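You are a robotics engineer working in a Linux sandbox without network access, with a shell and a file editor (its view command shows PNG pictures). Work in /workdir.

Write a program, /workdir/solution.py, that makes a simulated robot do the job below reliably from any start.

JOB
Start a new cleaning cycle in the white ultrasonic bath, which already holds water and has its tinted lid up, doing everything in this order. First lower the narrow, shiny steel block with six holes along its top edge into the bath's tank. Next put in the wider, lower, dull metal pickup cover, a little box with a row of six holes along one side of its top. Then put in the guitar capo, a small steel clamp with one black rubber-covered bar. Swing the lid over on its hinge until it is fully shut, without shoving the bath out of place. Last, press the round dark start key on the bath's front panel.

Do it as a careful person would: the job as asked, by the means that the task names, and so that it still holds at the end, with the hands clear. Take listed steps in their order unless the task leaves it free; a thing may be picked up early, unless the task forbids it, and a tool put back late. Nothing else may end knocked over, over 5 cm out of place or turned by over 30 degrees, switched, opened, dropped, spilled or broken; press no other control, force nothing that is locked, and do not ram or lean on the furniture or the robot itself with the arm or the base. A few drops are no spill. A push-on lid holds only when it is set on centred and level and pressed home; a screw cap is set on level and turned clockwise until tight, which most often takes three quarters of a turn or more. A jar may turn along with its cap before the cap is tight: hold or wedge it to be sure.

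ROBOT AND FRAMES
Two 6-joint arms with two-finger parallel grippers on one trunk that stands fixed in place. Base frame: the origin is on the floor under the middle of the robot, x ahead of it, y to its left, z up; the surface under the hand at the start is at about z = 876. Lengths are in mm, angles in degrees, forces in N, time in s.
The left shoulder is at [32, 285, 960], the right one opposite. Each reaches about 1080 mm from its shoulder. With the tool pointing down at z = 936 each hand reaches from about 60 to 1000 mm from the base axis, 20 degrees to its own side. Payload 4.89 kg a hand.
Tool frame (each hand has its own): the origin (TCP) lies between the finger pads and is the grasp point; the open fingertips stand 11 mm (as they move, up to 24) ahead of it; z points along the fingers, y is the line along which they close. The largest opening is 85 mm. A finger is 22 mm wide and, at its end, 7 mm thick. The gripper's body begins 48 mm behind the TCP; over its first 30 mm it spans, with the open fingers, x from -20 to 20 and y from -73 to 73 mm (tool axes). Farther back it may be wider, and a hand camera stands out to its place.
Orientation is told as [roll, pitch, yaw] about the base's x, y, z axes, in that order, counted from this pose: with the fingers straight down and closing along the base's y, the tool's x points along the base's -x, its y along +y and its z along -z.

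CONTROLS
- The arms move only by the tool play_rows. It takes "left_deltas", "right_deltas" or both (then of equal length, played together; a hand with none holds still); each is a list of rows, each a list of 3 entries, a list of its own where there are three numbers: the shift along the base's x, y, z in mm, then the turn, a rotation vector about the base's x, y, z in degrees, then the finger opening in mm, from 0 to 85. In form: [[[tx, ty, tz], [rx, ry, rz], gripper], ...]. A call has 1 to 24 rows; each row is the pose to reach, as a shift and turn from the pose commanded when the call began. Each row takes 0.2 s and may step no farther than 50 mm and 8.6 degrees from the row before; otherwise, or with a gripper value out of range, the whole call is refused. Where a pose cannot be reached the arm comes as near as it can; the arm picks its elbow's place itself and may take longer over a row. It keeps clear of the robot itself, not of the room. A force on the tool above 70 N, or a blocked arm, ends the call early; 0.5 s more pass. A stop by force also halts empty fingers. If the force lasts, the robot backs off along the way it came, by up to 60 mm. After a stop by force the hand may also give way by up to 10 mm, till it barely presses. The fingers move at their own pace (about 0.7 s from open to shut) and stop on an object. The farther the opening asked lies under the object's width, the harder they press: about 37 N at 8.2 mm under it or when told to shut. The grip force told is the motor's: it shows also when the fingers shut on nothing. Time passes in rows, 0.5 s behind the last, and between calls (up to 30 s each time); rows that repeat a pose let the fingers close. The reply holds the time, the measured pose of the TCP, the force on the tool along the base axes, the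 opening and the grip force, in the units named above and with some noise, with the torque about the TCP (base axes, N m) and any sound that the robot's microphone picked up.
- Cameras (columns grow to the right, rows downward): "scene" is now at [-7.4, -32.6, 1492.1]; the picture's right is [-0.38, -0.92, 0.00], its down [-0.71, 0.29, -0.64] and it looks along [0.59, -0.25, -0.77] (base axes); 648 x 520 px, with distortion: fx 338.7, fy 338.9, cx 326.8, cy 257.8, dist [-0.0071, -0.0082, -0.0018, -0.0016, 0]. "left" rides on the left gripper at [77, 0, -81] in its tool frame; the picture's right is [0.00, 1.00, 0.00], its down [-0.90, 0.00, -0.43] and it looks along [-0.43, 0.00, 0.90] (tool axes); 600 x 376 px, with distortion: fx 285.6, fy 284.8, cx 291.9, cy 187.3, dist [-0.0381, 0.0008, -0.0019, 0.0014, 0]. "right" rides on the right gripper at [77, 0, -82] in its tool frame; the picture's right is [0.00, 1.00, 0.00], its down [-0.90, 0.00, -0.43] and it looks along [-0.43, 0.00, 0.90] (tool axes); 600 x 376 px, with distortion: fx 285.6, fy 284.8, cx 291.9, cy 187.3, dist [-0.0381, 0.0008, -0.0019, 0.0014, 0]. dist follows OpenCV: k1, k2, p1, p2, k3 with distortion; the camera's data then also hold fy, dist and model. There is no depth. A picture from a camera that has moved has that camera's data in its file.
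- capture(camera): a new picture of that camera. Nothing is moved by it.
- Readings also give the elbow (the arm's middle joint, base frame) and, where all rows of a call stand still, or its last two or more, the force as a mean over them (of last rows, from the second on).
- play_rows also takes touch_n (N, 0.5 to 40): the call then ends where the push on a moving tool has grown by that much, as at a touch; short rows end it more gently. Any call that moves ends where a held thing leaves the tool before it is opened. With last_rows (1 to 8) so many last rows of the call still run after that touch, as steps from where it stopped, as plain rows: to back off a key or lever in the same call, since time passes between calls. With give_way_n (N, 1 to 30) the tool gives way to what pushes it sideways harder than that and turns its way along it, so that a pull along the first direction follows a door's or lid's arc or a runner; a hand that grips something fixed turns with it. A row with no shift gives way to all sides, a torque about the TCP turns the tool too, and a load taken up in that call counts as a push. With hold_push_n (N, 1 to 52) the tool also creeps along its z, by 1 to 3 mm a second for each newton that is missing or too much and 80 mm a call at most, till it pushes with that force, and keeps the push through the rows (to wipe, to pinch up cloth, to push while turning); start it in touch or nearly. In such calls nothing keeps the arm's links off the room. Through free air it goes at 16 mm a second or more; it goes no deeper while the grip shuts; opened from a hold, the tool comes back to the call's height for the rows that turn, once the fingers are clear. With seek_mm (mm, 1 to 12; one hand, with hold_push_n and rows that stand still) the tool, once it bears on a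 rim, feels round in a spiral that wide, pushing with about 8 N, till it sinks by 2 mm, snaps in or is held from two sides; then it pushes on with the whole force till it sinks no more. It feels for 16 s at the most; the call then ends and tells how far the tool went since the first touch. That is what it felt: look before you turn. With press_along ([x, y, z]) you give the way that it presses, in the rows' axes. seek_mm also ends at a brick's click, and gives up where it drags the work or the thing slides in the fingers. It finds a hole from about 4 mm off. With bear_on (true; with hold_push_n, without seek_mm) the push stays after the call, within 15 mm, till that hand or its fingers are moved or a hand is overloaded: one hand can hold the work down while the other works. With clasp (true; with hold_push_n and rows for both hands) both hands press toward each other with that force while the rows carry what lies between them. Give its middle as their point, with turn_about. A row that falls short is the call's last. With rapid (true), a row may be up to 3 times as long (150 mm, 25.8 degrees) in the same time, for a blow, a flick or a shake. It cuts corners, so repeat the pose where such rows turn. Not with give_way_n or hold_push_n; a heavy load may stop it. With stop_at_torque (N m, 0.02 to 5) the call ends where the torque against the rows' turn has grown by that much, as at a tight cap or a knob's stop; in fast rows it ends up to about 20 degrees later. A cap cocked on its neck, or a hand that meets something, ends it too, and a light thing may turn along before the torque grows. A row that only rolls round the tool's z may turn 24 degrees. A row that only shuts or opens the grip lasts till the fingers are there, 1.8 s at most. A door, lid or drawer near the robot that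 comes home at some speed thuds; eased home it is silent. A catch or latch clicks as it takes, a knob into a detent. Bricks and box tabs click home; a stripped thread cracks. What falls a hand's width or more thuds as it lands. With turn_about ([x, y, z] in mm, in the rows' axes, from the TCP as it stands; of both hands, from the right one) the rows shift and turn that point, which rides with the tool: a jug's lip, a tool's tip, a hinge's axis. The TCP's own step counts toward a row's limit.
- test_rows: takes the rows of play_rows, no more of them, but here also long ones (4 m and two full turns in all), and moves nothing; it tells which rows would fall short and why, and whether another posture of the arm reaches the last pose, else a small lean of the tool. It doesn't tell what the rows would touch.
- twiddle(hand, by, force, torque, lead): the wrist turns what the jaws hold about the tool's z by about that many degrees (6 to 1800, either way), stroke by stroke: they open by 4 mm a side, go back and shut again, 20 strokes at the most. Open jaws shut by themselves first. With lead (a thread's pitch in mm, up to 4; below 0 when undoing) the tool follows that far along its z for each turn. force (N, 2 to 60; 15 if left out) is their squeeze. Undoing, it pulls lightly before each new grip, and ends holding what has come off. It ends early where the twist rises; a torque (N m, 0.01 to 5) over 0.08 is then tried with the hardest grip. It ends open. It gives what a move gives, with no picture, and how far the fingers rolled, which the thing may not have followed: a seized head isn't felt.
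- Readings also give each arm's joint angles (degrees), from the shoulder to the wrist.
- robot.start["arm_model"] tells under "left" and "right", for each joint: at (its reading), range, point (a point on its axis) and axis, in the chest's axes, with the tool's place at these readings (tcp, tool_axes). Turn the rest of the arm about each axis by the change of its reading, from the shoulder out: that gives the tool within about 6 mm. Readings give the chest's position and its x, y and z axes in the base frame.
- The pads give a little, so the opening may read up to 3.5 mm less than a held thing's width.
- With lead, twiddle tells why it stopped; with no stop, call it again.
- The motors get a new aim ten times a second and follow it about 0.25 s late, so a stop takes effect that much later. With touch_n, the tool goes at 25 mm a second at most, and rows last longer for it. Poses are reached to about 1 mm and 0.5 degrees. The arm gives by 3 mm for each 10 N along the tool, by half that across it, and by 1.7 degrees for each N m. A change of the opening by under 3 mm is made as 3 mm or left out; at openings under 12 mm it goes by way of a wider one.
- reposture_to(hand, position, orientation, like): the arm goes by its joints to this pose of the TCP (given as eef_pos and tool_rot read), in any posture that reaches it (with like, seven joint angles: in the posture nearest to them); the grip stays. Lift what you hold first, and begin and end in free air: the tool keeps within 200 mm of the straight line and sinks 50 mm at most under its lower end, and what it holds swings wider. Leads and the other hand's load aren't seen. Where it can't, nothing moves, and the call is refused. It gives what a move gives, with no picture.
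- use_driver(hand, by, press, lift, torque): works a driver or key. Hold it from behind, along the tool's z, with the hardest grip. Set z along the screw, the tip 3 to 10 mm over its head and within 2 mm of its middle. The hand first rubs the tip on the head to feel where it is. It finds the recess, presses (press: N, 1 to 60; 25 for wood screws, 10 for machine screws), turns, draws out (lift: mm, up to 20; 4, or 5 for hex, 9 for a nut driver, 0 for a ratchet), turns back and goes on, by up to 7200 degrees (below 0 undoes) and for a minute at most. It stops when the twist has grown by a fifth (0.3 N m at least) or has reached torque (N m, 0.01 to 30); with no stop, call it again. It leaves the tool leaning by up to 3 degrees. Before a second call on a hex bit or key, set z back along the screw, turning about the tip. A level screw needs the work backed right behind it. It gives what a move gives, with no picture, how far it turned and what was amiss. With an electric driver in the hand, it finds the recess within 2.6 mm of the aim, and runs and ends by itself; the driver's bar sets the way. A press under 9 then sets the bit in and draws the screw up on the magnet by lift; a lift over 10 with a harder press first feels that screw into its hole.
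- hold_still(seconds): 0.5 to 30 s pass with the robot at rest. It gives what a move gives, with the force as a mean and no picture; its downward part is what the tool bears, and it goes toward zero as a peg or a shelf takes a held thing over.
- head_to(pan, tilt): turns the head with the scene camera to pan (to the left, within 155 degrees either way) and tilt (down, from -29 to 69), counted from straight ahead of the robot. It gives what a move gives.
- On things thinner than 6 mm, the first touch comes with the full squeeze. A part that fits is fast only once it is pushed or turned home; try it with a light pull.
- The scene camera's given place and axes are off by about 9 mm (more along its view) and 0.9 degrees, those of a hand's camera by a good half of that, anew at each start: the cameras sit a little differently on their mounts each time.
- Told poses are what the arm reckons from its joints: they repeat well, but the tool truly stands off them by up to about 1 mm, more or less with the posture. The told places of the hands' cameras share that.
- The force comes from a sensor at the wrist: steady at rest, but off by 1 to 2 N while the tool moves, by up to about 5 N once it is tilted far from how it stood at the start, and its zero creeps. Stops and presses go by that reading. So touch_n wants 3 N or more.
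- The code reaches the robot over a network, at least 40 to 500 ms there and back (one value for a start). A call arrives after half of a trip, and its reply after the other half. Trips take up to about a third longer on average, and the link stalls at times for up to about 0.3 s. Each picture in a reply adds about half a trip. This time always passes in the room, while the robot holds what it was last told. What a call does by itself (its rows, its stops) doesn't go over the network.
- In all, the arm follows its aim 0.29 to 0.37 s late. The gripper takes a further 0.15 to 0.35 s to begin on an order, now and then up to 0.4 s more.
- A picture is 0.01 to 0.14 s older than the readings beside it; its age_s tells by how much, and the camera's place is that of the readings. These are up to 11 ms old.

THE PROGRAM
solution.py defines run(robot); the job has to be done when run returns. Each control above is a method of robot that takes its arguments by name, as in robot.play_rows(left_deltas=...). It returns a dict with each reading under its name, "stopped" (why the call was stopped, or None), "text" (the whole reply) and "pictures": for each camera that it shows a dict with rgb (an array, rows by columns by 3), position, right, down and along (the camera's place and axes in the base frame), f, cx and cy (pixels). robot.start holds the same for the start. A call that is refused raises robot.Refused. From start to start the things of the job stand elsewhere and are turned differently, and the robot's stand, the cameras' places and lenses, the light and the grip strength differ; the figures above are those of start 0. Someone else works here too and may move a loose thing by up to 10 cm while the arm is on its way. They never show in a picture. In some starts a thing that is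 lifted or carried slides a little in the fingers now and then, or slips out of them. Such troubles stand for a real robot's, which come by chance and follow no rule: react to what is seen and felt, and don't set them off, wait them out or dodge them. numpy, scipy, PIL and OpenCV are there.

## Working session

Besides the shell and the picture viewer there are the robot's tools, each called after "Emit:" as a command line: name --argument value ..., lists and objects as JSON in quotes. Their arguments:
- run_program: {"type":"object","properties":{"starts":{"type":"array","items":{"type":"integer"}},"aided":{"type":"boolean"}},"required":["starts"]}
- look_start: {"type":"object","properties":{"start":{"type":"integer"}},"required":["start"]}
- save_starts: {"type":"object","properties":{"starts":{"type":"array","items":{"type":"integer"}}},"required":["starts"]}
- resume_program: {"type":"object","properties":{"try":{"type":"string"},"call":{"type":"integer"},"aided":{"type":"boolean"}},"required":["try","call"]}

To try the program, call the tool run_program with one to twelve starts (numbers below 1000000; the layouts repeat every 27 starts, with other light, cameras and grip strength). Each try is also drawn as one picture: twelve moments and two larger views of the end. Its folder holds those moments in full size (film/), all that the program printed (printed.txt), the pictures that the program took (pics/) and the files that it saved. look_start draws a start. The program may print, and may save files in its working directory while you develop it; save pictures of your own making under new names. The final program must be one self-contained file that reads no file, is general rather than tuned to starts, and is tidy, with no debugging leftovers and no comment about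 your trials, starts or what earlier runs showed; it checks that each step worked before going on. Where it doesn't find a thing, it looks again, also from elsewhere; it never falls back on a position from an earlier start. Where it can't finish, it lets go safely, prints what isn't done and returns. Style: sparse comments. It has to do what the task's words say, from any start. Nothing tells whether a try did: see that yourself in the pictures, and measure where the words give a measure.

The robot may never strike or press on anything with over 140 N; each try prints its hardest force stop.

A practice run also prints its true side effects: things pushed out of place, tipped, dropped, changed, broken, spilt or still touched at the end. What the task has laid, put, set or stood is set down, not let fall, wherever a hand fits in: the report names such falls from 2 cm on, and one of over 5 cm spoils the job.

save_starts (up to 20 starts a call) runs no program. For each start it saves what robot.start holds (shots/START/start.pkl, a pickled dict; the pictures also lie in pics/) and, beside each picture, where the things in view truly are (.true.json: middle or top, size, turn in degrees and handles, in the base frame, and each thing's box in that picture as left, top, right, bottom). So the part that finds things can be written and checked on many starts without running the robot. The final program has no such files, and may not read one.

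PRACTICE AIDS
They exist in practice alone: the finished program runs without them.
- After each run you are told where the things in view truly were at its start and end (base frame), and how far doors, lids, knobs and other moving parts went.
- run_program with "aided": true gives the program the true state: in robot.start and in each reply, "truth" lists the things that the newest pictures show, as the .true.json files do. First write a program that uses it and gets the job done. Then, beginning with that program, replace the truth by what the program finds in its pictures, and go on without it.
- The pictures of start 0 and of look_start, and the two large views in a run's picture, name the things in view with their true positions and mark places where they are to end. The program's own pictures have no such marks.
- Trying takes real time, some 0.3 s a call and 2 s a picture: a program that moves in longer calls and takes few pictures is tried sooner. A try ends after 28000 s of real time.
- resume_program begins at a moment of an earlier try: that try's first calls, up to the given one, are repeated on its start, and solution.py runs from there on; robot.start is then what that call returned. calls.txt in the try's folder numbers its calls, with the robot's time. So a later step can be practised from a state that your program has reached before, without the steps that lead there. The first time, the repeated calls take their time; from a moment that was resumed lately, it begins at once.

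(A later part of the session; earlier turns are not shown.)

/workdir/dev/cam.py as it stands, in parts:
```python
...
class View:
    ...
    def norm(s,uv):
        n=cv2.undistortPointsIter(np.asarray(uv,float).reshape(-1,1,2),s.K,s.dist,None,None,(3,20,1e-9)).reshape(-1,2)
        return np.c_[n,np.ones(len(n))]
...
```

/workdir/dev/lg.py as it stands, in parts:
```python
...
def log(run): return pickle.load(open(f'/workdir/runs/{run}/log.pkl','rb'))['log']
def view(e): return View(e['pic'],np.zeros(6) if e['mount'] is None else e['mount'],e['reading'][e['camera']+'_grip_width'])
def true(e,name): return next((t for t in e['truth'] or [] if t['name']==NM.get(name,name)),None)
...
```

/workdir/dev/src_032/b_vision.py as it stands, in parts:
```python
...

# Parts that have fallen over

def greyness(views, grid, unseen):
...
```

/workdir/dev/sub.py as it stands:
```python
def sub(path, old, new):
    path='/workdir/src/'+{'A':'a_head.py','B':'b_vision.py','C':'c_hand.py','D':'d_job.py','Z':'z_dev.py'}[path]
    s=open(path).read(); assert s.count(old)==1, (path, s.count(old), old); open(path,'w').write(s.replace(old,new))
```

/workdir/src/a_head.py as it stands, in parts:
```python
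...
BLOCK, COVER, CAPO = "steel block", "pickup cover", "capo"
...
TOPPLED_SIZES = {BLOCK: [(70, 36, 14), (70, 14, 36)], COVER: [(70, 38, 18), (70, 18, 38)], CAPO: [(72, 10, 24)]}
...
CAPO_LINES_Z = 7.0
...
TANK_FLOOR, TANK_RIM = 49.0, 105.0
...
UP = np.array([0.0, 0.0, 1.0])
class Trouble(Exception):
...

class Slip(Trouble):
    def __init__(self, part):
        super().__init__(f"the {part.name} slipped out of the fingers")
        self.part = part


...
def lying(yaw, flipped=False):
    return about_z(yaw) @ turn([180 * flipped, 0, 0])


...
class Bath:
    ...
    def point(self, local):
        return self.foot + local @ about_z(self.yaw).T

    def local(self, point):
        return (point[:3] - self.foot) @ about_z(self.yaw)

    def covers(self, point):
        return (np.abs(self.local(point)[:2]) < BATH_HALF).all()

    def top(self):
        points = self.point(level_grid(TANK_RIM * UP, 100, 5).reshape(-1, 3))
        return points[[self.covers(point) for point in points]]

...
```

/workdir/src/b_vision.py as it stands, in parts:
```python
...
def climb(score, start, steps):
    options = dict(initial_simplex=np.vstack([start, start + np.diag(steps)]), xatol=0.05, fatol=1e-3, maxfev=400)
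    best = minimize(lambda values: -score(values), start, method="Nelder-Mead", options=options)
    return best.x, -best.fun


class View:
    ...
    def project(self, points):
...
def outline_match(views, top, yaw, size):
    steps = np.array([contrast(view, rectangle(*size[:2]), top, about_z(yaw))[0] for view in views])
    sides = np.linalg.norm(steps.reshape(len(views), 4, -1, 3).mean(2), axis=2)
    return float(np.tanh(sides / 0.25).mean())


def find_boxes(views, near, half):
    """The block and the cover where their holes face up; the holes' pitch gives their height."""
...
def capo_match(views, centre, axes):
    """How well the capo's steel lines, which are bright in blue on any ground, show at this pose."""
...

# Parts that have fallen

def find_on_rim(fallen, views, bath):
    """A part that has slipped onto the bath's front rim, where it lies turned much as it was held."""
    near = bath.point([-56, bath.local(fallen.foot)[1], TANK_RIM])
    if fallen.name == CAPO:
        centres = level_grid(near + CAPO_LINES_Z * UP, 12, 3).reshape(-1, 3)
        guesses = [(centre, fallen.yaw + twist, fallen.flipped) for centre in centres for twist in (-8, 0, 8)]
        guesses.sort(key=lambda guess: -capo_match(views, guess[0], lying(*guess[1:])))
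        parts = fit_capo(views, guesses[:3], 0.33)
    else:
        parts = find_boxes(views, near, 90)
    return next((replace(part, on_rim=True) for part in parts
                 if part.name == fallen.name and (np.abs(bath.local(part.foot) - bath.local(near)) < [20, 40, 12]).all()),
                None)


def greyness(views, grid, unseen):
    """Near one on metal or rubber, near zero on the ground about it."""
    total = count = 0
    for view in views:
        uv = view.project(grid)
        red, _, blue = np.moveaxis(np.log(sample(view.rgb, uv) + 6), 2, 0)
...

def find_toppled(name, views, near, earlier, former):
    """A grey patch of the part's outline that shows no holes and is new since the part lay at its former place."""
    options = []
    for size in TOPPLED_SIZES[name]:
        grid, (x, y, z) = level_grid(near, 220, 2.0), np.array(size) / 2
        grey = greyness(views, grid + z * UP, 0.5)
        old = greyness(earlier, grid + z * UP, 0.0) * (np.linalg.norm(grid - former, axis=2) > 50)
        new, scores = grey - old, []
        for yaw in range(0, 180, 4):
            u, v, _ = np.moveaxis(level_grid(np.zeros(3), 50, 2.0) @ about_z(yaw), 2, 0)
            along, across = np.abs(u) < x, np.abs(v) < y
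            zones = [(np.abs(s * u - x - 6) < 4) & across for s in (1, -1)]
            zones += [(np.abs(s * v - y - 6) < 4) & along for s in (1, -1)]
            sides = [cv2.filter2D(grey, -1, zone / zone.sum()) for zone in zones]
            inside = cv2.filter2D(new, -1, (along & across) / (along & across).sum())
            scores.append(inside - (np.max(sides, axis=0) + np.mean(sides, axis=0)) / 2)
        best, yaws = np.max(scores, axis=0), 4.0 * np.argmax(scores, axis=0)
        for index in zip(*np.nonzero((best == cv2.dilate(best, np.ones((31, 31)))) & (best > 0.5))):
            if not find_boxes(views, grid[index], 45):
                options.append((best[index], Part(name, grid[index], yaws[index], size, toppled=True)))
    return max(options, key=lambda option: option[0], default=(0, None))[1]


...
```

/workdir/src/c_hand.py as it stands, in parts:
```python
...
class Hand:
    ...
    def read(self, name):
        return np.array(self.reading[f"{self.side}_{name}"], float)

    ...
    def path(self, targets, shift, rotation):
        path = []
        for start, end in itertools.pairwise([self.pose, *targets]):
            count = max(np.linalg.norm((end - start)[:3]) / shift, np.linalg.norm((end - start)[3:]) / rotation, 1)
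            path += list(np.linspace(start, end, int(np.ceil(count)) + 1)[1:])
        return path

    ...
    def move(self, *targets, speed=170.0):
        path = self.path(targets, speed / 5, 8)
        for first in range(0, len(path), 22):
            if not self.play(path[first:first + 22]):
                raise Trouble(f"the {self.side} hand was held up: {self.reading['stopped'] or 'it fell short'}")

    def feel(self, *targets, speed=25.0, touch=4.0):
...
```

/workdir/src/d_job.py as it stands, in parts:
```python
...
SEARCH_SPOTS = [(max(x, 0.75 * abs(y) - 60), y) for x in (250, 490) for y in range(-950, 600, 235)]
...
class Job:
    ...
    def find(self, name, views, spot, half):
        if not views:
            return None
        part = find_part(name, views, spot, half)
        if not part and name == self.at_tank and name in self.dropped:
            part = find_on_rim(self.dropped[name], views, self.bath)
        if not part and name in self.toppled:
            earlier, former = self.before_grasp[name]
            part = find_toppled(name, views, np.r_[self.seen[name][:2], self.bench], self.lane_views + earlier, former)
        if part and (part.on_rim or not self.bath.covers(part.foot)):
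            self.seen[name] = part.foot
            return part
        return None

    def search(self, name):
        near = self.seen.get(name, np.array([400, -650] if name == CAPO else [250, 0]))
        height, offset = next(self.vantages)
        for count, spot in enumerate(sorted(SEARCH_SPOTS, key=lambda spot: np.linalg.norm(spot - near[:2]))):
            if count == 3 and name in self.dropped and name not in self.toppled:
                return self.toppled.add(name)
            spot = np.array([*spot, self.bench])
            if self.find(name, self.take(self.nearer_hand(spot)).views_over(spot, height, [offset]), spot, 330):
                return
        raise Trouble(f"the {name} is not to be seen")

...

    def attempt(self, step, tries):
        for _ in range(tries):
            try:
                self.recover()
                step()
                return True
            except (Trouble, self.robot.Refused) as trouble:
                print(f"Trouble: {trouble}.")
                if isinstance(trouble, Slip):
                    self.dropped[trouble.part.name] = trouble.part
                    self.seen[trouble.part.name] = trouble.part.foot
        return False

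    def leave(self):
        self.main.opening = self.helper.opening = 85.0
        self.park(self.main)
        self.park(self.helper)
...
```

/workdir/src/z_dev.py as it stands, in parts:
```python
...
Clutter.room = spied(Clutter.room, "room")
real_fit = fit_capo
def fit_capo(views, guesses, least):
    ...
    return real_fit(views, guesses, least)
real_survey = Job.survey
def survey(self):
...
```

```bash
cd /workdir && for s in 535 526 541 542 543; do echo == $s; awk '/FORCED/{p=1} p' runs/033_start$s/trace.txt | grep -E "FORCED|TROUBLE|find_on_rim|rimmatch|TRUE (tremolo|pickup|capo)|changed|find_toppled \(" | uniq | cut -c1-130 | awk '/TRUE/{last[$2]=$0; next} {if(/find_on_rim/){for(k in last){print last[k]; delete last[k]}} print}' | uniq | head -26; done
```

```text
== 535
FORCED RIM DROP steel block -53.9
!!! TROUBLE the steel block slipped out of the fingers
      TRUE tremolo block [856.0, 421.0, 988.0] 0.0 90
    find_on_rim None
    changed_share 0.35
!!! TROUBLE the grip on the pickup cover missed
FORCED RIM DROP pickup cover -62.8
!!! TROUBLE the pickup cover slipped out of the fingers
      TRUE pickup cover [693.0, 314.0, 887.0] 41.0 177
    find_on_rim None
    changed_share 0.0
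    find_on_rim None
!!! TROUBLE the pickup cover is not to be seen
    find_on_rim None
    changed_share 0.0
    find_on_rim None
!!! TROUBLE the pickup cover is not to be seen
    find_on_rim None
    changed_share 0.0
    find_on_rim None
!!! TROUBLE the pickup cover is not to be seen
    find_on_rim None
    changed_share 0.0
    find_on_rim None
!!! TROUBLE the pickup cover is not to be seen
    find_on_rim None
== 526
FORCED RIM DROP steel block -55.5
!!! TROUBLE the steel block slipped out of the fingers
      TRUE tremolo block [900.0, 71.0, 999.0] -173.0 4
    find_on_rim None
    changed_share 0.12
FORCED RIM DROP pickup cover -57.9
!!! TROUBLE the pickup cover slipped out of the fingers
      TRUE pickup cover [902.0, 31.0, 990.0] 0.0 4
      TRUE tremolo block [941.0, 26.0, 932.0] -82.0 90
    find_on_rim None
    changed_share 0.22
#146 226.4 pick<fetch r [504.0, -812.8, 899.7] [0.2, 0.0, 4.6] F [0.2, 0.1, 0.6] w 57.1 0.2 stopped in row 11 (right hand): the fo
#154 242.2 set_down<fetch r [396.1, 0.4, 899.9] [0.2, 0.2, -0.3] F [0.3, 0.6, 0.8] w 39.1 37.2 stopped in row 8 (right hand): the 
#171 280.7 pick<fetch l [388.9, 1.3, 899.2] [0.1, -31.1, 1.5] F [-1.9, -1.6, 0.5] w 57.1 0.1 stopped in row 11 (left hand): the fo
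FORCED RIM DROP capo -52.9
!!! TROUBLE the capo slipped out of the fingers
    rimmatch 0.52 [-54.6   0.6 116.2] -178
      TRUE pickup cover [969.0, 13.0, 943.0] 29.0 17
      TRUE capo [908.0, 45.0, 986.0] -172.0 2
      TRUE tremolo block [942.0, 26.0, 932.0] -82.0 90
    find_on_rim (capo [907.78  41.87 984.38] -178.48 (74 39 10) False False True)
    rimmatch 0.58 [-54.7   0.9 115.8] -179
    find_on_rim (capo [907.54  42.16 984.11] -178.76 (74 39 10) False False True)
#212 343.5 lower<load l [965.9, 47.6, 981.0] [0.3, -30.9, 0.0] F [-2.0, -1.3, 0.8] w 39.4 37.1 stopped in row 6 (left hand): the f
#214 346.2 lower<load l [965.0, 43.7, 982.0] [0.2, -31.1, -0.5] F [-1.8, -1.5, 0.3] w 39.4 37.7 stopped in row 5 (left hand): the 
#216 349.2 lower<load l [965.9, 50.3, 980.9] [-0.4, -30.9, 0.3] F [-1.7, -1.7, 0.9] w 39.4 37.5 stopped in row 7 (left hand): the 
== 541
FORCED RIM DROP steel block -61.3
!!! TROUBLE the steel block slipped out of the fingers
      TRUE tremolo block [610.0, 261.0, 883.0] -172.0 90
    find_on_rim None
    changed_share 0.0
    find_on_rim None
    find_toppled (steel block [610.9  258.95 875.45] 8.0 (70 36 14) False True False)
    find_on_rim None
    find_toppled (steel block [610.9  258.95 875.45] 8.0 (70 36 14) False True False)
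#98 135.9 pick<fetch l [607.4, 258.1, 898.8] [0.0, -22.9, 7.8] F [0.1, -1.0, 1.1] w 54.0 0.0 stopped in row 12 (left hand): the fo
#106 149.9 lower<load l [911.3, 202.1, 953.4] [-0.3, -22.8, -0.1] F [0.4, -0.2, -0.9] w 35.9 42.7 stopped in row 8 (left hand): th
#112 162.5 make_room<load l [917.1, 203.8, 956.1] [0.2, -22.9, -0.3] F [0.1, -0.3, 0.1] w 0.0 34.8 stopped in row 11 (left hand): 
#113 164.0 make_room<load l [917.6, 205.5, 957.0] [0.2, -23.0, 0.2] F [1.4, -0.7, 1.2] w 0.0 34.8 stopped in row 2 (left hand): th
    changed_share 0.13
FORCED RIM DROP pickup cover -54.3
!!! TROUBLE the pickup cover slipped out of the fingers
      TRUE pickup cover [856.0, 181.0, 990.0] 0.0 4
      TRUE tremolo block [910.0, 234.0, 932.0] -175.0 90
    find_on_rim None
    changed_share 0.14
#191 291.9 pick<fetch r [589.2, -942.8, 903.9] [0.0, -0.1, 56.6] F [-0.1, 0.2, 0.9] w 18.9 0.0 stopped in row 8 (right hand): the 
#199 308.1 set_down<fetch r [357.3, -14.1, 900.9] [-0.1, -0.1, 5.4] F [0.0, -0.1, 0.4] w 6.1 41.6 stopped in row 7 (right hand): t
#216 343.6 pick<fetch l [392.3, 0.1, 898.1] [0.1, -23.3, 46.7] F [0.3, 0.1, 1.1] w 57.1 0.0 stopped in row 10 (left hand): the for
FORCED RIM DROP capo -60.1
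!!! TROUBLE the capo slipped out of the fingers
    rimmatch 0.59 [-61.4   0.8 113.1] -178
== 542
FORCED RIM DROP steel block -52.5
!!! TROUBLE the steel block slipped out of the fingers
      TRUE tremolo block [917.0, 108.0, 999.0] -11.0 3
    find_on_rim (steel block [902.53 107.93 991.07] 170.31 (70 14 36) False False True)
    find_on_rim (steel block [903.46 108.47 990.34] 170.04 (70 14 36) False False True)
!!! TROUBLE the grip on the steel block missed
      TRUE tremolo block [917.0, 107.0, 999.0] -7.0 3
    find_on_rim (steel block [902.22 106.85 990.93] 173.35 (70 14 36) False False True)
    find_on_rim (steel block [903.14 107.48 990.72] 173.16 (70 14 36) False False True)
!!! TROUBLE the grip on the steel block missed
    find_on_rim (steel block [903.02 106.67 990.77] 173.45 (70 14 36) False False True)
    find_on_rim (steel block [903.22 107.42 990.68] 173.1 (70 14 36) False False True)
!!! TROUBLE the steel block slipped out of the fingers
      TRUE tremolo block [404.0, 50.0, 894.0] -4.0 0
    find_on_rim None
    changed_share 0.0
#176 255.6 lower<load l [974.8, 113.6, 975.9] [-0.1, -25.0, -11.9] F [0.1, -0.6, -1.7] w 14.0 44.0 stopped in row 9 (left hand): t
    changed_share 0.15
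FORCED RIM DROP pickup cover -60.6
!!! TROUBLE the pickup cover slipped out of the fingers
      TRUE pickup cover [903.0, 69.0, 989.0] 168.0 4
      TRUE tremolo block [981.0, 112.0, 943.0] -12.0 0
    find_on_rim None
    changed_share 0.13
#256 388.0 pick<fetch r [571.3, -725.4, 900.0] [-0.4, 0.0, -13.7] F [0.9, -0.2, 0.8] w 57.2 0.1 stopped in row 11 (right hand): th
#263 401.1 set_down<fetch r [395.8, -0.3, 909.8] [0.3, 0.0, 0.3] F [0.5, -1.1, 1.2] w 39.2 43.5 stopped in row 4 (right hand): the
== 543
FORCED RIM DROP steel block -59.3
!!! TROUBLE the steel block slipped out of the fingers
      TRUE tremolo block [850.0, 122.0, 999.0] 1.0 4
    find_on_rim (steel block [843.06 120.82 988.87] 1.33 (70 14 36) False False True)
    find_on_rim (steel block [839.04 120.97 990.8 ] 0.9 (70 14 36) False False True)
!!! TROUBLE the grip on the steel block missed
      TRUE tremolo block [850.0, 120.0, 999.0] 1.0 4
    find_on_rim (steel block [842.87 118.94 988.99] 1.66 (70 14 36) False False True)
    find_on_rim (steel block [838.69 119.36 990.81] 1.23 (70 14 36) False False True)
!!! TROUBLE the grip on the steel block missed
      TRUE tremolo block [850.0, 121.0, 998.0] -3.0 4
    find_on_rim (steel block [842.7  119.57 988.32] 178.04 (70 14 36) False False True)
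    find_on_rim (steel block [838.5  120.15 990.83] 177.63 (70 14 36) False False True)
#130 183.5 set_down<fetch l [417.7, 120.5, 936.5] [-0.2, -16.0, 0.4] F [0.1, 0.5, -1.8] w 14.0 31.4 stopped in row 4 (left hand): 
!!! TROUBLE the steel block slipped out of the fingers
      TRUE tremolo block [502.0, 124.0, 883.0] 6.0 90
    find_on_rim None
    changed_share 0.0
    find_on_rim None
    find_toppled (steel block [503.02 119.02 874.84] 4.0 (70 36 14) False True False)
    find_on_rim None
    find_toppled (steel block [503.02 123.02 874.84] 4.0 (70 36 14) False True False)
#196 271.5 pick<fetch l [499.1, 122.0, 898.9] [-0.1, -23.4, 3.9] F [0.7, 1.2, 1.8] w 54.4 0.4 stopped in row 9 (left hand): the fo
!!! TROUBLE the grip on the steel block missed
      TRUE tremolo block [429.0, 181.0, 883.0] 6.0 90
    find_on_rim None
```

```bash
cd /workdir && awk '/pic 28/{p=1} p' runs/033_start540/trace.txt | grep -v -E "^    room|find_on_rim None|find_part None" | cut -c1-200 | head -44; cat dev/lg.py | head -30
```

```text
#88 pic 28 inspect<fetch
    find_toppled (steel block [867.02 328.11 875.6 ] 96.0 (70 14 36) False True False)
   test inspect<fetch left hand would fall short: row 4 (row 4: joint 3 at its end (1 is at the shoulder); short by 18.0 mm and 0.0 
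#91 111.6 inspect<fetch l [781.9, 303.3, 1148.0] [0.3, -11.9, 0.2] F [-0.1, 0.6, -0.5] w 85.3 0.1 
#92 pic 29 inspect<fetch
  ODD #93 inspect<fetch stops so far: 1, the hardest at 77 N
#93 113.3 inspect<fetch l [794.3, 305.6, 1148.9] [0.3, -12.7, 3.7] F [-4.2, -3.9, 1.6] w 85.3 0.1 stopped in row 3 (left hand): the force on the tool passed its limit at 77 N (the readings are from af
!!! TROUBLE the left hand was held up: stopped in row 3 (left hand): the force on the tool passed its limit at 77 N (the readings are from after the stop); the commanded pose is now the measured one
   test fell_in<load left hand would fall short: row 2, 3, 4, 5 (row 2: joint 3 at its end (1 is at the shoulder); short by 25.0 mm
#96 116.3 fell_in<load l [741.3, 64.1, 1146.6] [-0.1, -11.6, -0.7] F [-0.1, 1.0, 0.3] w 85.3 0.1 
#97 pic 30 fell_in<load
#98 117.8 fell_in<load l [787.8, 89.9, 1147.3] [-0.1, -11.6, -0.2] F [-0.1, 0.0, -0.8] w 85.3 0.0 
#99 pic 31 fell_in<load
#100 119.2 fell_in<load l [742.7, 114.1, 1147.4] [0.1, -12.4, 0.3] F [0.5, 0.1, 0.2] w 85.3 0.0 
#101 pic 32 fell_in<load
    find_toppled None
#102 122.6 overview<tank_filled l [840.3, 88.9, 1155.4] [-0.1, -44.9, 0.0] F [-0.6, 0.6, 0.2] w 85.3 0.0 
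#103 pic 33 overview<tank_filled
    find_bath (0.95 ([960.74  89.56 875.6 ] -0.1))
    changed_share 0.0
    least_lean 25
   test inspect<fetch left hand would fall short: row 4 (row 4: joint 3 at its end (1 is at the shoulder); short by 18.0 mm and 0.0 
#108 125.8 inspect<fetch l [782.7, 302.8, 1146.8] [0.1, -12.0, -0.3] F [-0.3, 0.2, 1.0] w 85.3 0.0 
#109 pic 34 inspect<fetch
  ODD #110 inspect<fetch stops so far: 2, the hardest at 81 N
#110 127.5 inspect<fetch l [795.4, 305.7, 1149.2] [0.2, -13.3, 4.1] F [-4.0, -4.4, 1.2] w 85.0 0.1 stopped in row 3 (left hand): the force on the tool passed its limit at 81 N (the readings are from a
!!! TROUBLE the left hand was held up: stopped in row 3 (left hand): the force on the tool passed its limit at 81 N (the readings are from after the stop); the commanded pose is now the measured one
   test fell_in<load left hand would fall short: row 2, 3, 4, 5 (row 2: joint 3 at its end (1 is at the shoulder); short by 25.0 mm
#113 130.5 fell_in<load l [741.9, 64.4, 1146.3] [-0.6, -11.3, -0.7] F [0.5, -0.2, -0.2] w 85.3 0.0 
#114 pic 35 fell_in<load
#115 131.9 fell_in<load l [787.7, 90.1, 1147.3] [0.3, -11.6, -0.2] F [0.0, 0.9, 0.5] w 85.3 0.0 
#116 pic 36 fell_in<load
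#117 133.4 fell_in<load l [742.2, 114.4, 1148.0] [0.1, -12.2, -0.1] F [-0.5, 0.9, -0.5] w 85.3 0.0 
#118 pic 37 fell_in<load
    find_toppled None
#119 136.8 overview<tank_filled l [840.6, 90.4, 1155.5] [-0.2, -45.0, 0.0] F [-1.6, 1.4, 0.2] w 85.3 0.0 
#120 pic 38 overview<tank_filled
    find_bath (0.96 ([960.3   89.81 875.6 ] 0.23))
    changed_share 0.0
    least_lean 25
   test inspect<fetch left hand would fall short: row 5 (row 5: joint 3 at its end (1 is at the shoulder); short by 18.0 mm and 0.0 
#125 139.9 inspect<fetch l [782.1, 302.5, 1147.1] [0.1, -12.0, 0.1] F [0.3, -0.1, 0.1] w 85.3 0.1 
#126 pic 39 inspect<fetch
  ODD #127 inspect<fetch stops so far: 3, the hardest at 81 N
import sys,pickle,numpy as np,cv2
sys.path.insert(0,'/workdir/dev')
from core import *
np.set_printoptions(suppress=True,precision=1,linewidth=200)
NM={BLOCK:'tremolo block',COVER:'pickup cover',CAPO:'capo'}
def log(run): return pickle.load(open(f'/workdir/runs/{run}/log.pkl','rb'))['log']
def view(e): return View(e['pic'],np.zeros(6) if e['mount'] is None else e['mount'],e['reading'][e['camera']+'_grip_width'])
def true(e,name): return next((t for t in e['truth'] or [] if t['name']==NM.get(name,name)),None)
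def hand_pose(e):
    r=e['reading'];s=e['camera'];ro,p,y=r[s+'_tool_rot'];return np.r_[r[s+'_eef_pos'],y,-p,ro]
```

View /workdir/runs/033_start540/film.png

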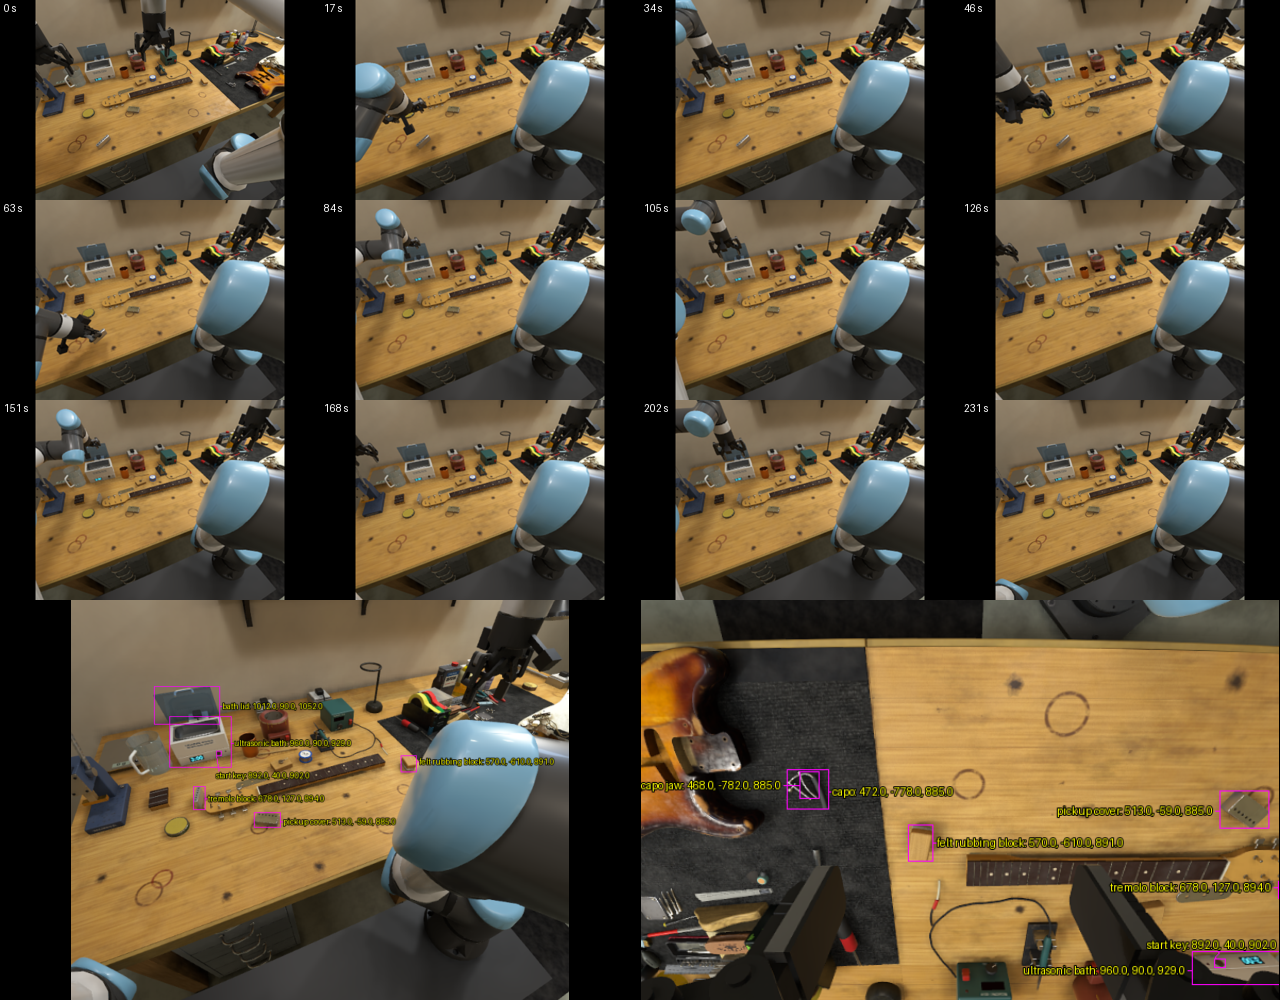

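```bash
cd /workdir/dev && python - <<'E'
from lg import *
ims=[]
L=log('033_start540'); 
for i in (17,27): ims.append(L[i]['pic']['rgb'].copy()); 
v=view(L[27]); cv2.circle(ims[-1],tuple(int(x) for x in v.project(np.array([867,328,890.]))),22,(255,0,255),1)
L=log('033_start535'); idx=[i for i,e in enumerate(L) if e['tag'].startswith('fell_in')]; print(idx[:8])
for i in (idx[4],[i for i,e in enumerate(L) if e['tag'].startswith('inspect') and i>idx[4]][1]):
    im=L[i]['pic']['rgb'].copy(); cv2.circle(im,tuple(int(x) for x in view(L[i]).project(np.array([693,314,890.]))),45,(255,0,255),1); ims.append(im)
cv2.imwrite('/tmp/a.jpg',np.vstack([np.hstack(ims[:2]),np.hstack(ims[2:])])[...,::-1],[1,88])
E
```

```text
[30, 31, 32, 46, 47, 48, 78, 79]
```

View /tmp/a.jpg

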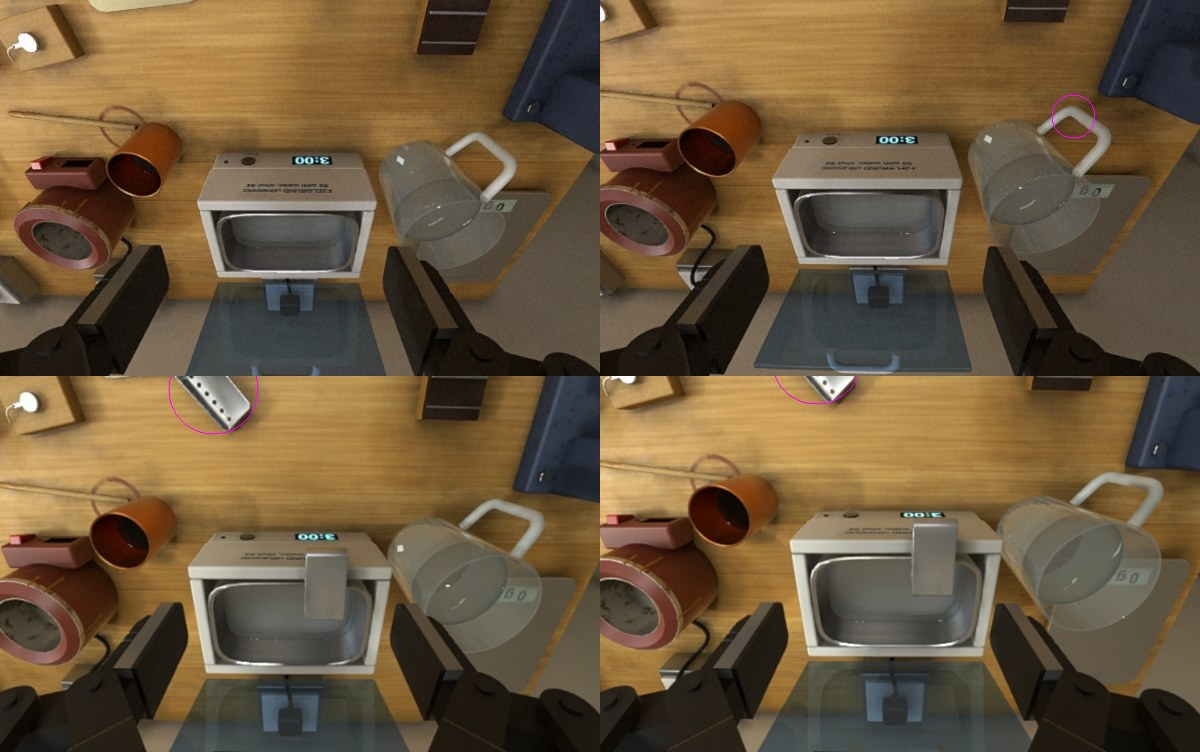

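```bash
cd /workdir/dev && cat > t_rim3.py <<'E'
from lg import *
import glob,os,time
def rim(name,views,bath,y0,yaw0):
    out=[]
    for size in TOPPLED_SIZES[name]:
        f=lambda v: outline_match(views,v[:3]+size[2]*UP,v[3],size)
        starts=[np.r_[bath.point([x,y0+y,TANK_RIM]),yaw0+t] for x in range(-66,-45,3) for y in range(-24,25,3) for t in (-7,0,7)]
        v,m=climb(f,max(starts,key=f),[1.5,1.5,2,3]); out.append((round(m,2),size,bath.local(v).round(),round(v[3]-yaw0)))
    return out
for run in sorted(sum([glob.glob('/workdir/runs/'+a) for a in sys.argv[1:]],[])):
    L=log(os.path.basename(run)); last=None; done=set()
    for i,e in enumerate(L[:-2]):
        if e['held']: last=e['held']['part']['name']
        if all(x['tag'].startswith('fell_in') for x in L[i:i+3]) and last not in done:
            done.add(last); bath=Bath(**e['bath']); views=[view(x) for x in L[i:i+3]]
            for name in (BLOCK,COVER):
                if name!=last and last!=CAPO: continue
                t=true(L[i+1],name); t0=time.time()
                r=rim(name,views,bath,{BLOCK:32,COVER:-8}[name],bath.yaw)
                print(run[-8:],last[:5],name[:5],'true',t and (bath.local(np.array(t['centre'])).round(),t['tilt']),r,round(time.time()-t0,1))
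E
python t_rim3.py '033*'
```

```text
start526 steel steel true (array([-61.,  30., 124.]), 4) [(np.float64(0.49), (70, 36, 14), array([-47.,   7., 104.]), 8), (np.float64(0.88), (70, 14, 36), array([-54.,  32., 102.]), 6)] 0.4
start526 picku picku true (array([-59., -10., 115.]), 4) [(np.float64(0.61), (70, 38, 18), array([-60.,  -7., 107.]), 2), (np.float64(0.4), (70, 18, 38), array([-57., -32., 105.]), 1)] 0.3
start526 capo steel true (array([-20., -15.,  57.]), 90) [(np.float64(0.5), (70, 36, 14), array([-66.,   8., 105.]), -2), (np.float64(0.42), (70, 14, 36), array([-58.,  53., 106.]), 9)] 0.3
start526 capo picku true (array([  7., -28.,  68.]), 17) [(np.float64(0.53), (70, 38, 18), array([-66.,   7., 105.]), -2), (np.float64(0.4), (70, 18, 38), array([-66., -14., 105.]), 11)] 0.3
start535 steel steel true (array([-56.,  32., 112.]), 90) [(np.float64(0.69), (70, 36, 14), array([-53.,  32., 101.]), 0), (np.float64(0.39), (70, 14, 36), array([-64.,  19., 103.]), 1)] 0.3
start535 picku picku true (array([-218.,  -76.,   11.]), 177) [(np.float64(0.4), (70, 38, 18), array([-50.,  -7., 107.]), 1), (np.float64(0.34), (70, 18, 38), array([-52.,   2., 106.]), 8)] 0.3
start540 steel steel true (array([-282.,   37.,   18.]), 180) [(np.float64(0.34), (70, 36, 14), array([-44.,  29., 100.]), -10), (np.float64(0.41), (70, 14, 36), array([-57.,  54., 106.]), 8)] 0.3
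start541 steel steel true (array([-301.,   72.,    8.]), 90) [(np.float64(0.31), (70, 36, 14), array([-57.,  21., 109.]), 0), (np.float64(0.32), (70, 14, 36), array([-57.,  11., 100.]), -6)] 0.3
start541 picku picku true (array([-55.,  -8., 115.]), 4) [(np.float64(0.59), (70, 38, 18), array([-53.,  -8., 103.]), 0), (np.float64(0.34), (70, 18, 38), array([-62., -29., 104.]), 8)] 0.3
start541 capo steel true (array([-1., 45., 57.]), 90) [(np.float64(0.41), (70, 36, 14), array([-55.,  36., 103.]), 3), (np.float64(0.34), (70, 14, 36), array([-59.,  32., 104.]), 3)] 0.3
start541 capo picku true (array([  7., -33.,  59.]), 180) [(np.float64(0.39), (70, 38, 18), array([-58., -28., 107.]), 0), (np.float64(0.39), (70, 18, 38), array([-63., -18., 105.]), 6)] 0.3
start542 steel steel true (array([-56.,  33., 124.]), 3) [(np.float64(0.53), (70, 36, 14), array([-43.,  60.,  98.]), 1), (np.float64(0.86), (70, 14, 36), array([-50.,  33., 101.]), 3)] 0.3
start542 picku picku true (array([-61.,  -8., 114.]), 4) [(np.float64(0.65), (70, 38, 18), array([-62.,  -7., 105.]), 3), (np.float64(0.39), (70, 18, 38), array([-54.,  19., 102.]), 0)] 0.3
start542 capo steel true (array([ 6., 50., 68.]), 0) [(np.float64(0.65), (70, 36, 14), array([-49.,  57., 106.]), 2), (np.float64(0.57), (70, 14, 36), array([-63.,  38., 104.]), 0)] 0.3
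start542 capo picku true (array([ 11., -22.,  59.]), 180) [(np.float64(0.42), (70, 38, 18), array([-67.,   2., 104.]), 0), (np.float64(0.38), (70, 18, 38), array([-66., -26., 105.]), 0)] 0.3
start543 steel steel true (array([-62.,  33., 124.]), 4) [(np.float64(0.46), (70, 36, 14), array([-57.,  13., 108.]), 2), (np.float64(0.63), (70, 14, 36), array([-62.,  32., 106.]), 2)] 0.3
start543 picku picku true (array([-229.,  -55.,   10.]), 180) [(np.float64(0.37), (70, 38, 18), array([-58.,  -4., 106.]), 1), (np.float64(0.33), (70, 18, 38), array([-63., -26., 104.]), 5)] 0.3
start543 capo steel true (array([-4., 46., 57.]), 90) [(np.float64(0.37), (70, 36, 14), array([-56.,  33., 103.]), 2), (np.float64(0.39), (70, 14, 36), array([-58.,  19., 102.]), 6)] 0.3
start543 capo picku true (array([  1., -41.,  59.]), 180) [(np.float64(0.42), (70, 38, 18), array([-58.,  -4., 106.]), 0), (np.float64(0.4), (70, 18, 38), array([-63., -15., 105.]), 8)] 0.3
```

```bash
cd /workdir/dev && cp src_032/b_vision.py ../src/ && python - <<'E'
from sub import sub
sub('B','''# Parts that have fallen over
''','''# Parts that have fallen

def find_on_rim(fallen, views, bath):
    """A part that has slipped onto the bath's front rim, where it lies turned much as it was held."""
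    def match(size, values):
        foot, yaw = bath.point(values[:3]), values[3]
        if fallen.name == CAPO:
            return capo_match(views, foot + CAPO_LINES_Z * UP, lying(yaw, fallen.flipped)) / 0.33
        return outline_match(views, foot + size[2] * UP, yaw, size) / 0.5

    middle = np.array([-56, bath.local(fallen.foot)[1], TANK_RIM, fallen.yaw])
    starts = middle + list(itertools.product(range(-12, 13, 3), range(-21, 22, 3), [0], (-7, 0, 7)))
    best, found = 1.0, None
    for size in [fallen.size] if fallen.name == CAPO else TOPPLED_SIZES[fallen.name]:
        score = functools.partial(match, size)
        values, peak = climb(score, max(starts, key=score), [1.5, 1.5, 2, 3])
        if peak > best and (np.abs(values - middle) < [17, 26, 9, 20]).all():
            foot = bath.point([*values[:2], TANK_RIM])
            best, found = peak, replace(fallen, foot=foot, yaw=values[3], size=size, on_rim=True)
    return found

''')
sub('B','''def find_toppled(name, views, near, earlier, former):
    """A grey patch of the part's outline that shows no holes and is new since the part lay at its former place."""
    options = []
''','''def find_toppled(fallen, views, bath, earlier, former):
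    """A grey patch of the part's outline that shows no holes and is new since the part lay at its former place."""
    name, options = fallen.name, []
    near = np.array([min(fallen.foot[0], bath.foot[0] - 220), fallen.foot[1], bath.foot[2]])
''')
sub('B','''            if not find_boxes(views, grid[index], 45):''','''            if bath.leaves_room(grid[index]) and not find_boxes(views, grid[index], 45):''')
sub('A','''    def top(self):
''','''    def leaves_room(self, point):
        """Whether a hand can come at a place on the bench; tall tools stand to the bath's left."""
        x, y, _ = point - self.foot
        return not self.covers(point) and (x < -300 or y < 160)

    def top(self):
''')
sub('A','''class Slip(Trouble):''','''class Bump(Trouble):
    pass


class Slip(Trouble):''')
sub('C','''                raise Trouble(f"the {self.side} hand was held up: {self.reading['stopped'] or 'it fell short'}")
''','''                if self.reading["stopped"]:
                    raise Bump(f"the {self.side} hand {self.reading['stopped']}")
                raise Trouble(f"the {self.side} hand fell short")
''')
sub('D','''            earlier, former = self.before_grasp[name]
            part = find_toppled(name, views, np.r_[self.seen[name][:2], self.bench], self.lane_views + earlier, former)
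        if part and (part.on_rim or not self.bath.covers(part.foot)):
''','''            earlier, former = self.before_grasp[name]
            part = find_toppled(self.dropped[name], views, self.bath, self.lane_views + earlier, former)
        if part and (part.on_rim or self.bath.leaves_room(part.foot)):
''')
sub('D','''        for count, spot in enumerate(sorted(SEARCH_SPOTS, key=lambda spot: np.linalg.norm(spot - near[:2]))):
''','''        spots = SEARCH_SPOTS + [self.bath.foot[:2] + [-270, -30]] * (name in self.dropped)
        for count, spot in enumerate(sorted(spots, key=lambda spot: np.linalg.norm(spot - near[:2]))):
''')
sub('D','''    def attempt(self, step, tries):
        for _ in range(tries):
''','''    def attempt(self, step, tries):
        bumped = False
        for _ in range(tries):
''')
sub('D','''                    self.seen[trouble.part.name] = trouble.part.foot
''','''                    self.seen[trouble.part.name] = trouble.part.foot
                if isinstance(trouble, Bump):
                    if bumped:
                        break
                    bumped = True
''')
s=open('/workdir/src/z_dev.py').read()
a=s.index('real_fit = fit_capo'); b=s.index('real_survey = Job.survey')
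open('/workdir/src/z_dev.py','w').write(s[:a]+s[b:])
E
cd .. && ./mk.sh && awk 'length>120{print FILENAME": "FNR}' src/[a-d]*.py; cat > dev/slips.py <<'E'
import sys,re,glob,os,numpy as np
f=lambda s:[float(x) for x in re.findall(r'-?\d+\.?\d*',s)]
for run in sorted(sum([glob.glob('/workdir/runs/'+a) for a in sys.argv[1:]],[])):
    print('==',run[-12:]); T={}; prev=None
    for l in open(run+'/trace.txt'):
        l=l.rstrip(); o=None
        if l.startswith('      TRUE '): T[l.split()[1]]=f(l)
        def loc(p):
            q=T['ultrasonic']; a=np.radians(q[3]+90); d=np.subtract(p[:2],q[:2]); return f"({d@[np.cos(a),np.sin(a)]:.0f},{d@[-np.sin(a),np.cos(a)]:.0f},{p[2]-876:.0f})"
        if 'FORCED' in l: o=l
        if 'TROUBLE' in l and 'slipped' not in l or 'ODD' in l: o=l[:110]
        m=re.match(r'    (find_on_rim|find_toppled) \((\w+)',l)
        if m:
            t=T.get({'steel':'tremolo'}.get(m[2],m[2])); o=f"  {m[1]} {loc(f(l))} {f(l)[5]:.0f} true {loc(t)} t{t[4]:.0f}"
            if prev and prev[:12]==o[:12]: prev=o; continue
        if o and o!=prev: print(o); prev=o
    print('  end',*[k[:4]+loc(T[k])+f"t{T[k][4]:.0f}" for k in ('tremolo','pickup','capo') if k in T], open(run+'/printed.txt').read().strip().split('\n')[-1][:40])
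E
```

```text
1309 solution.py
```

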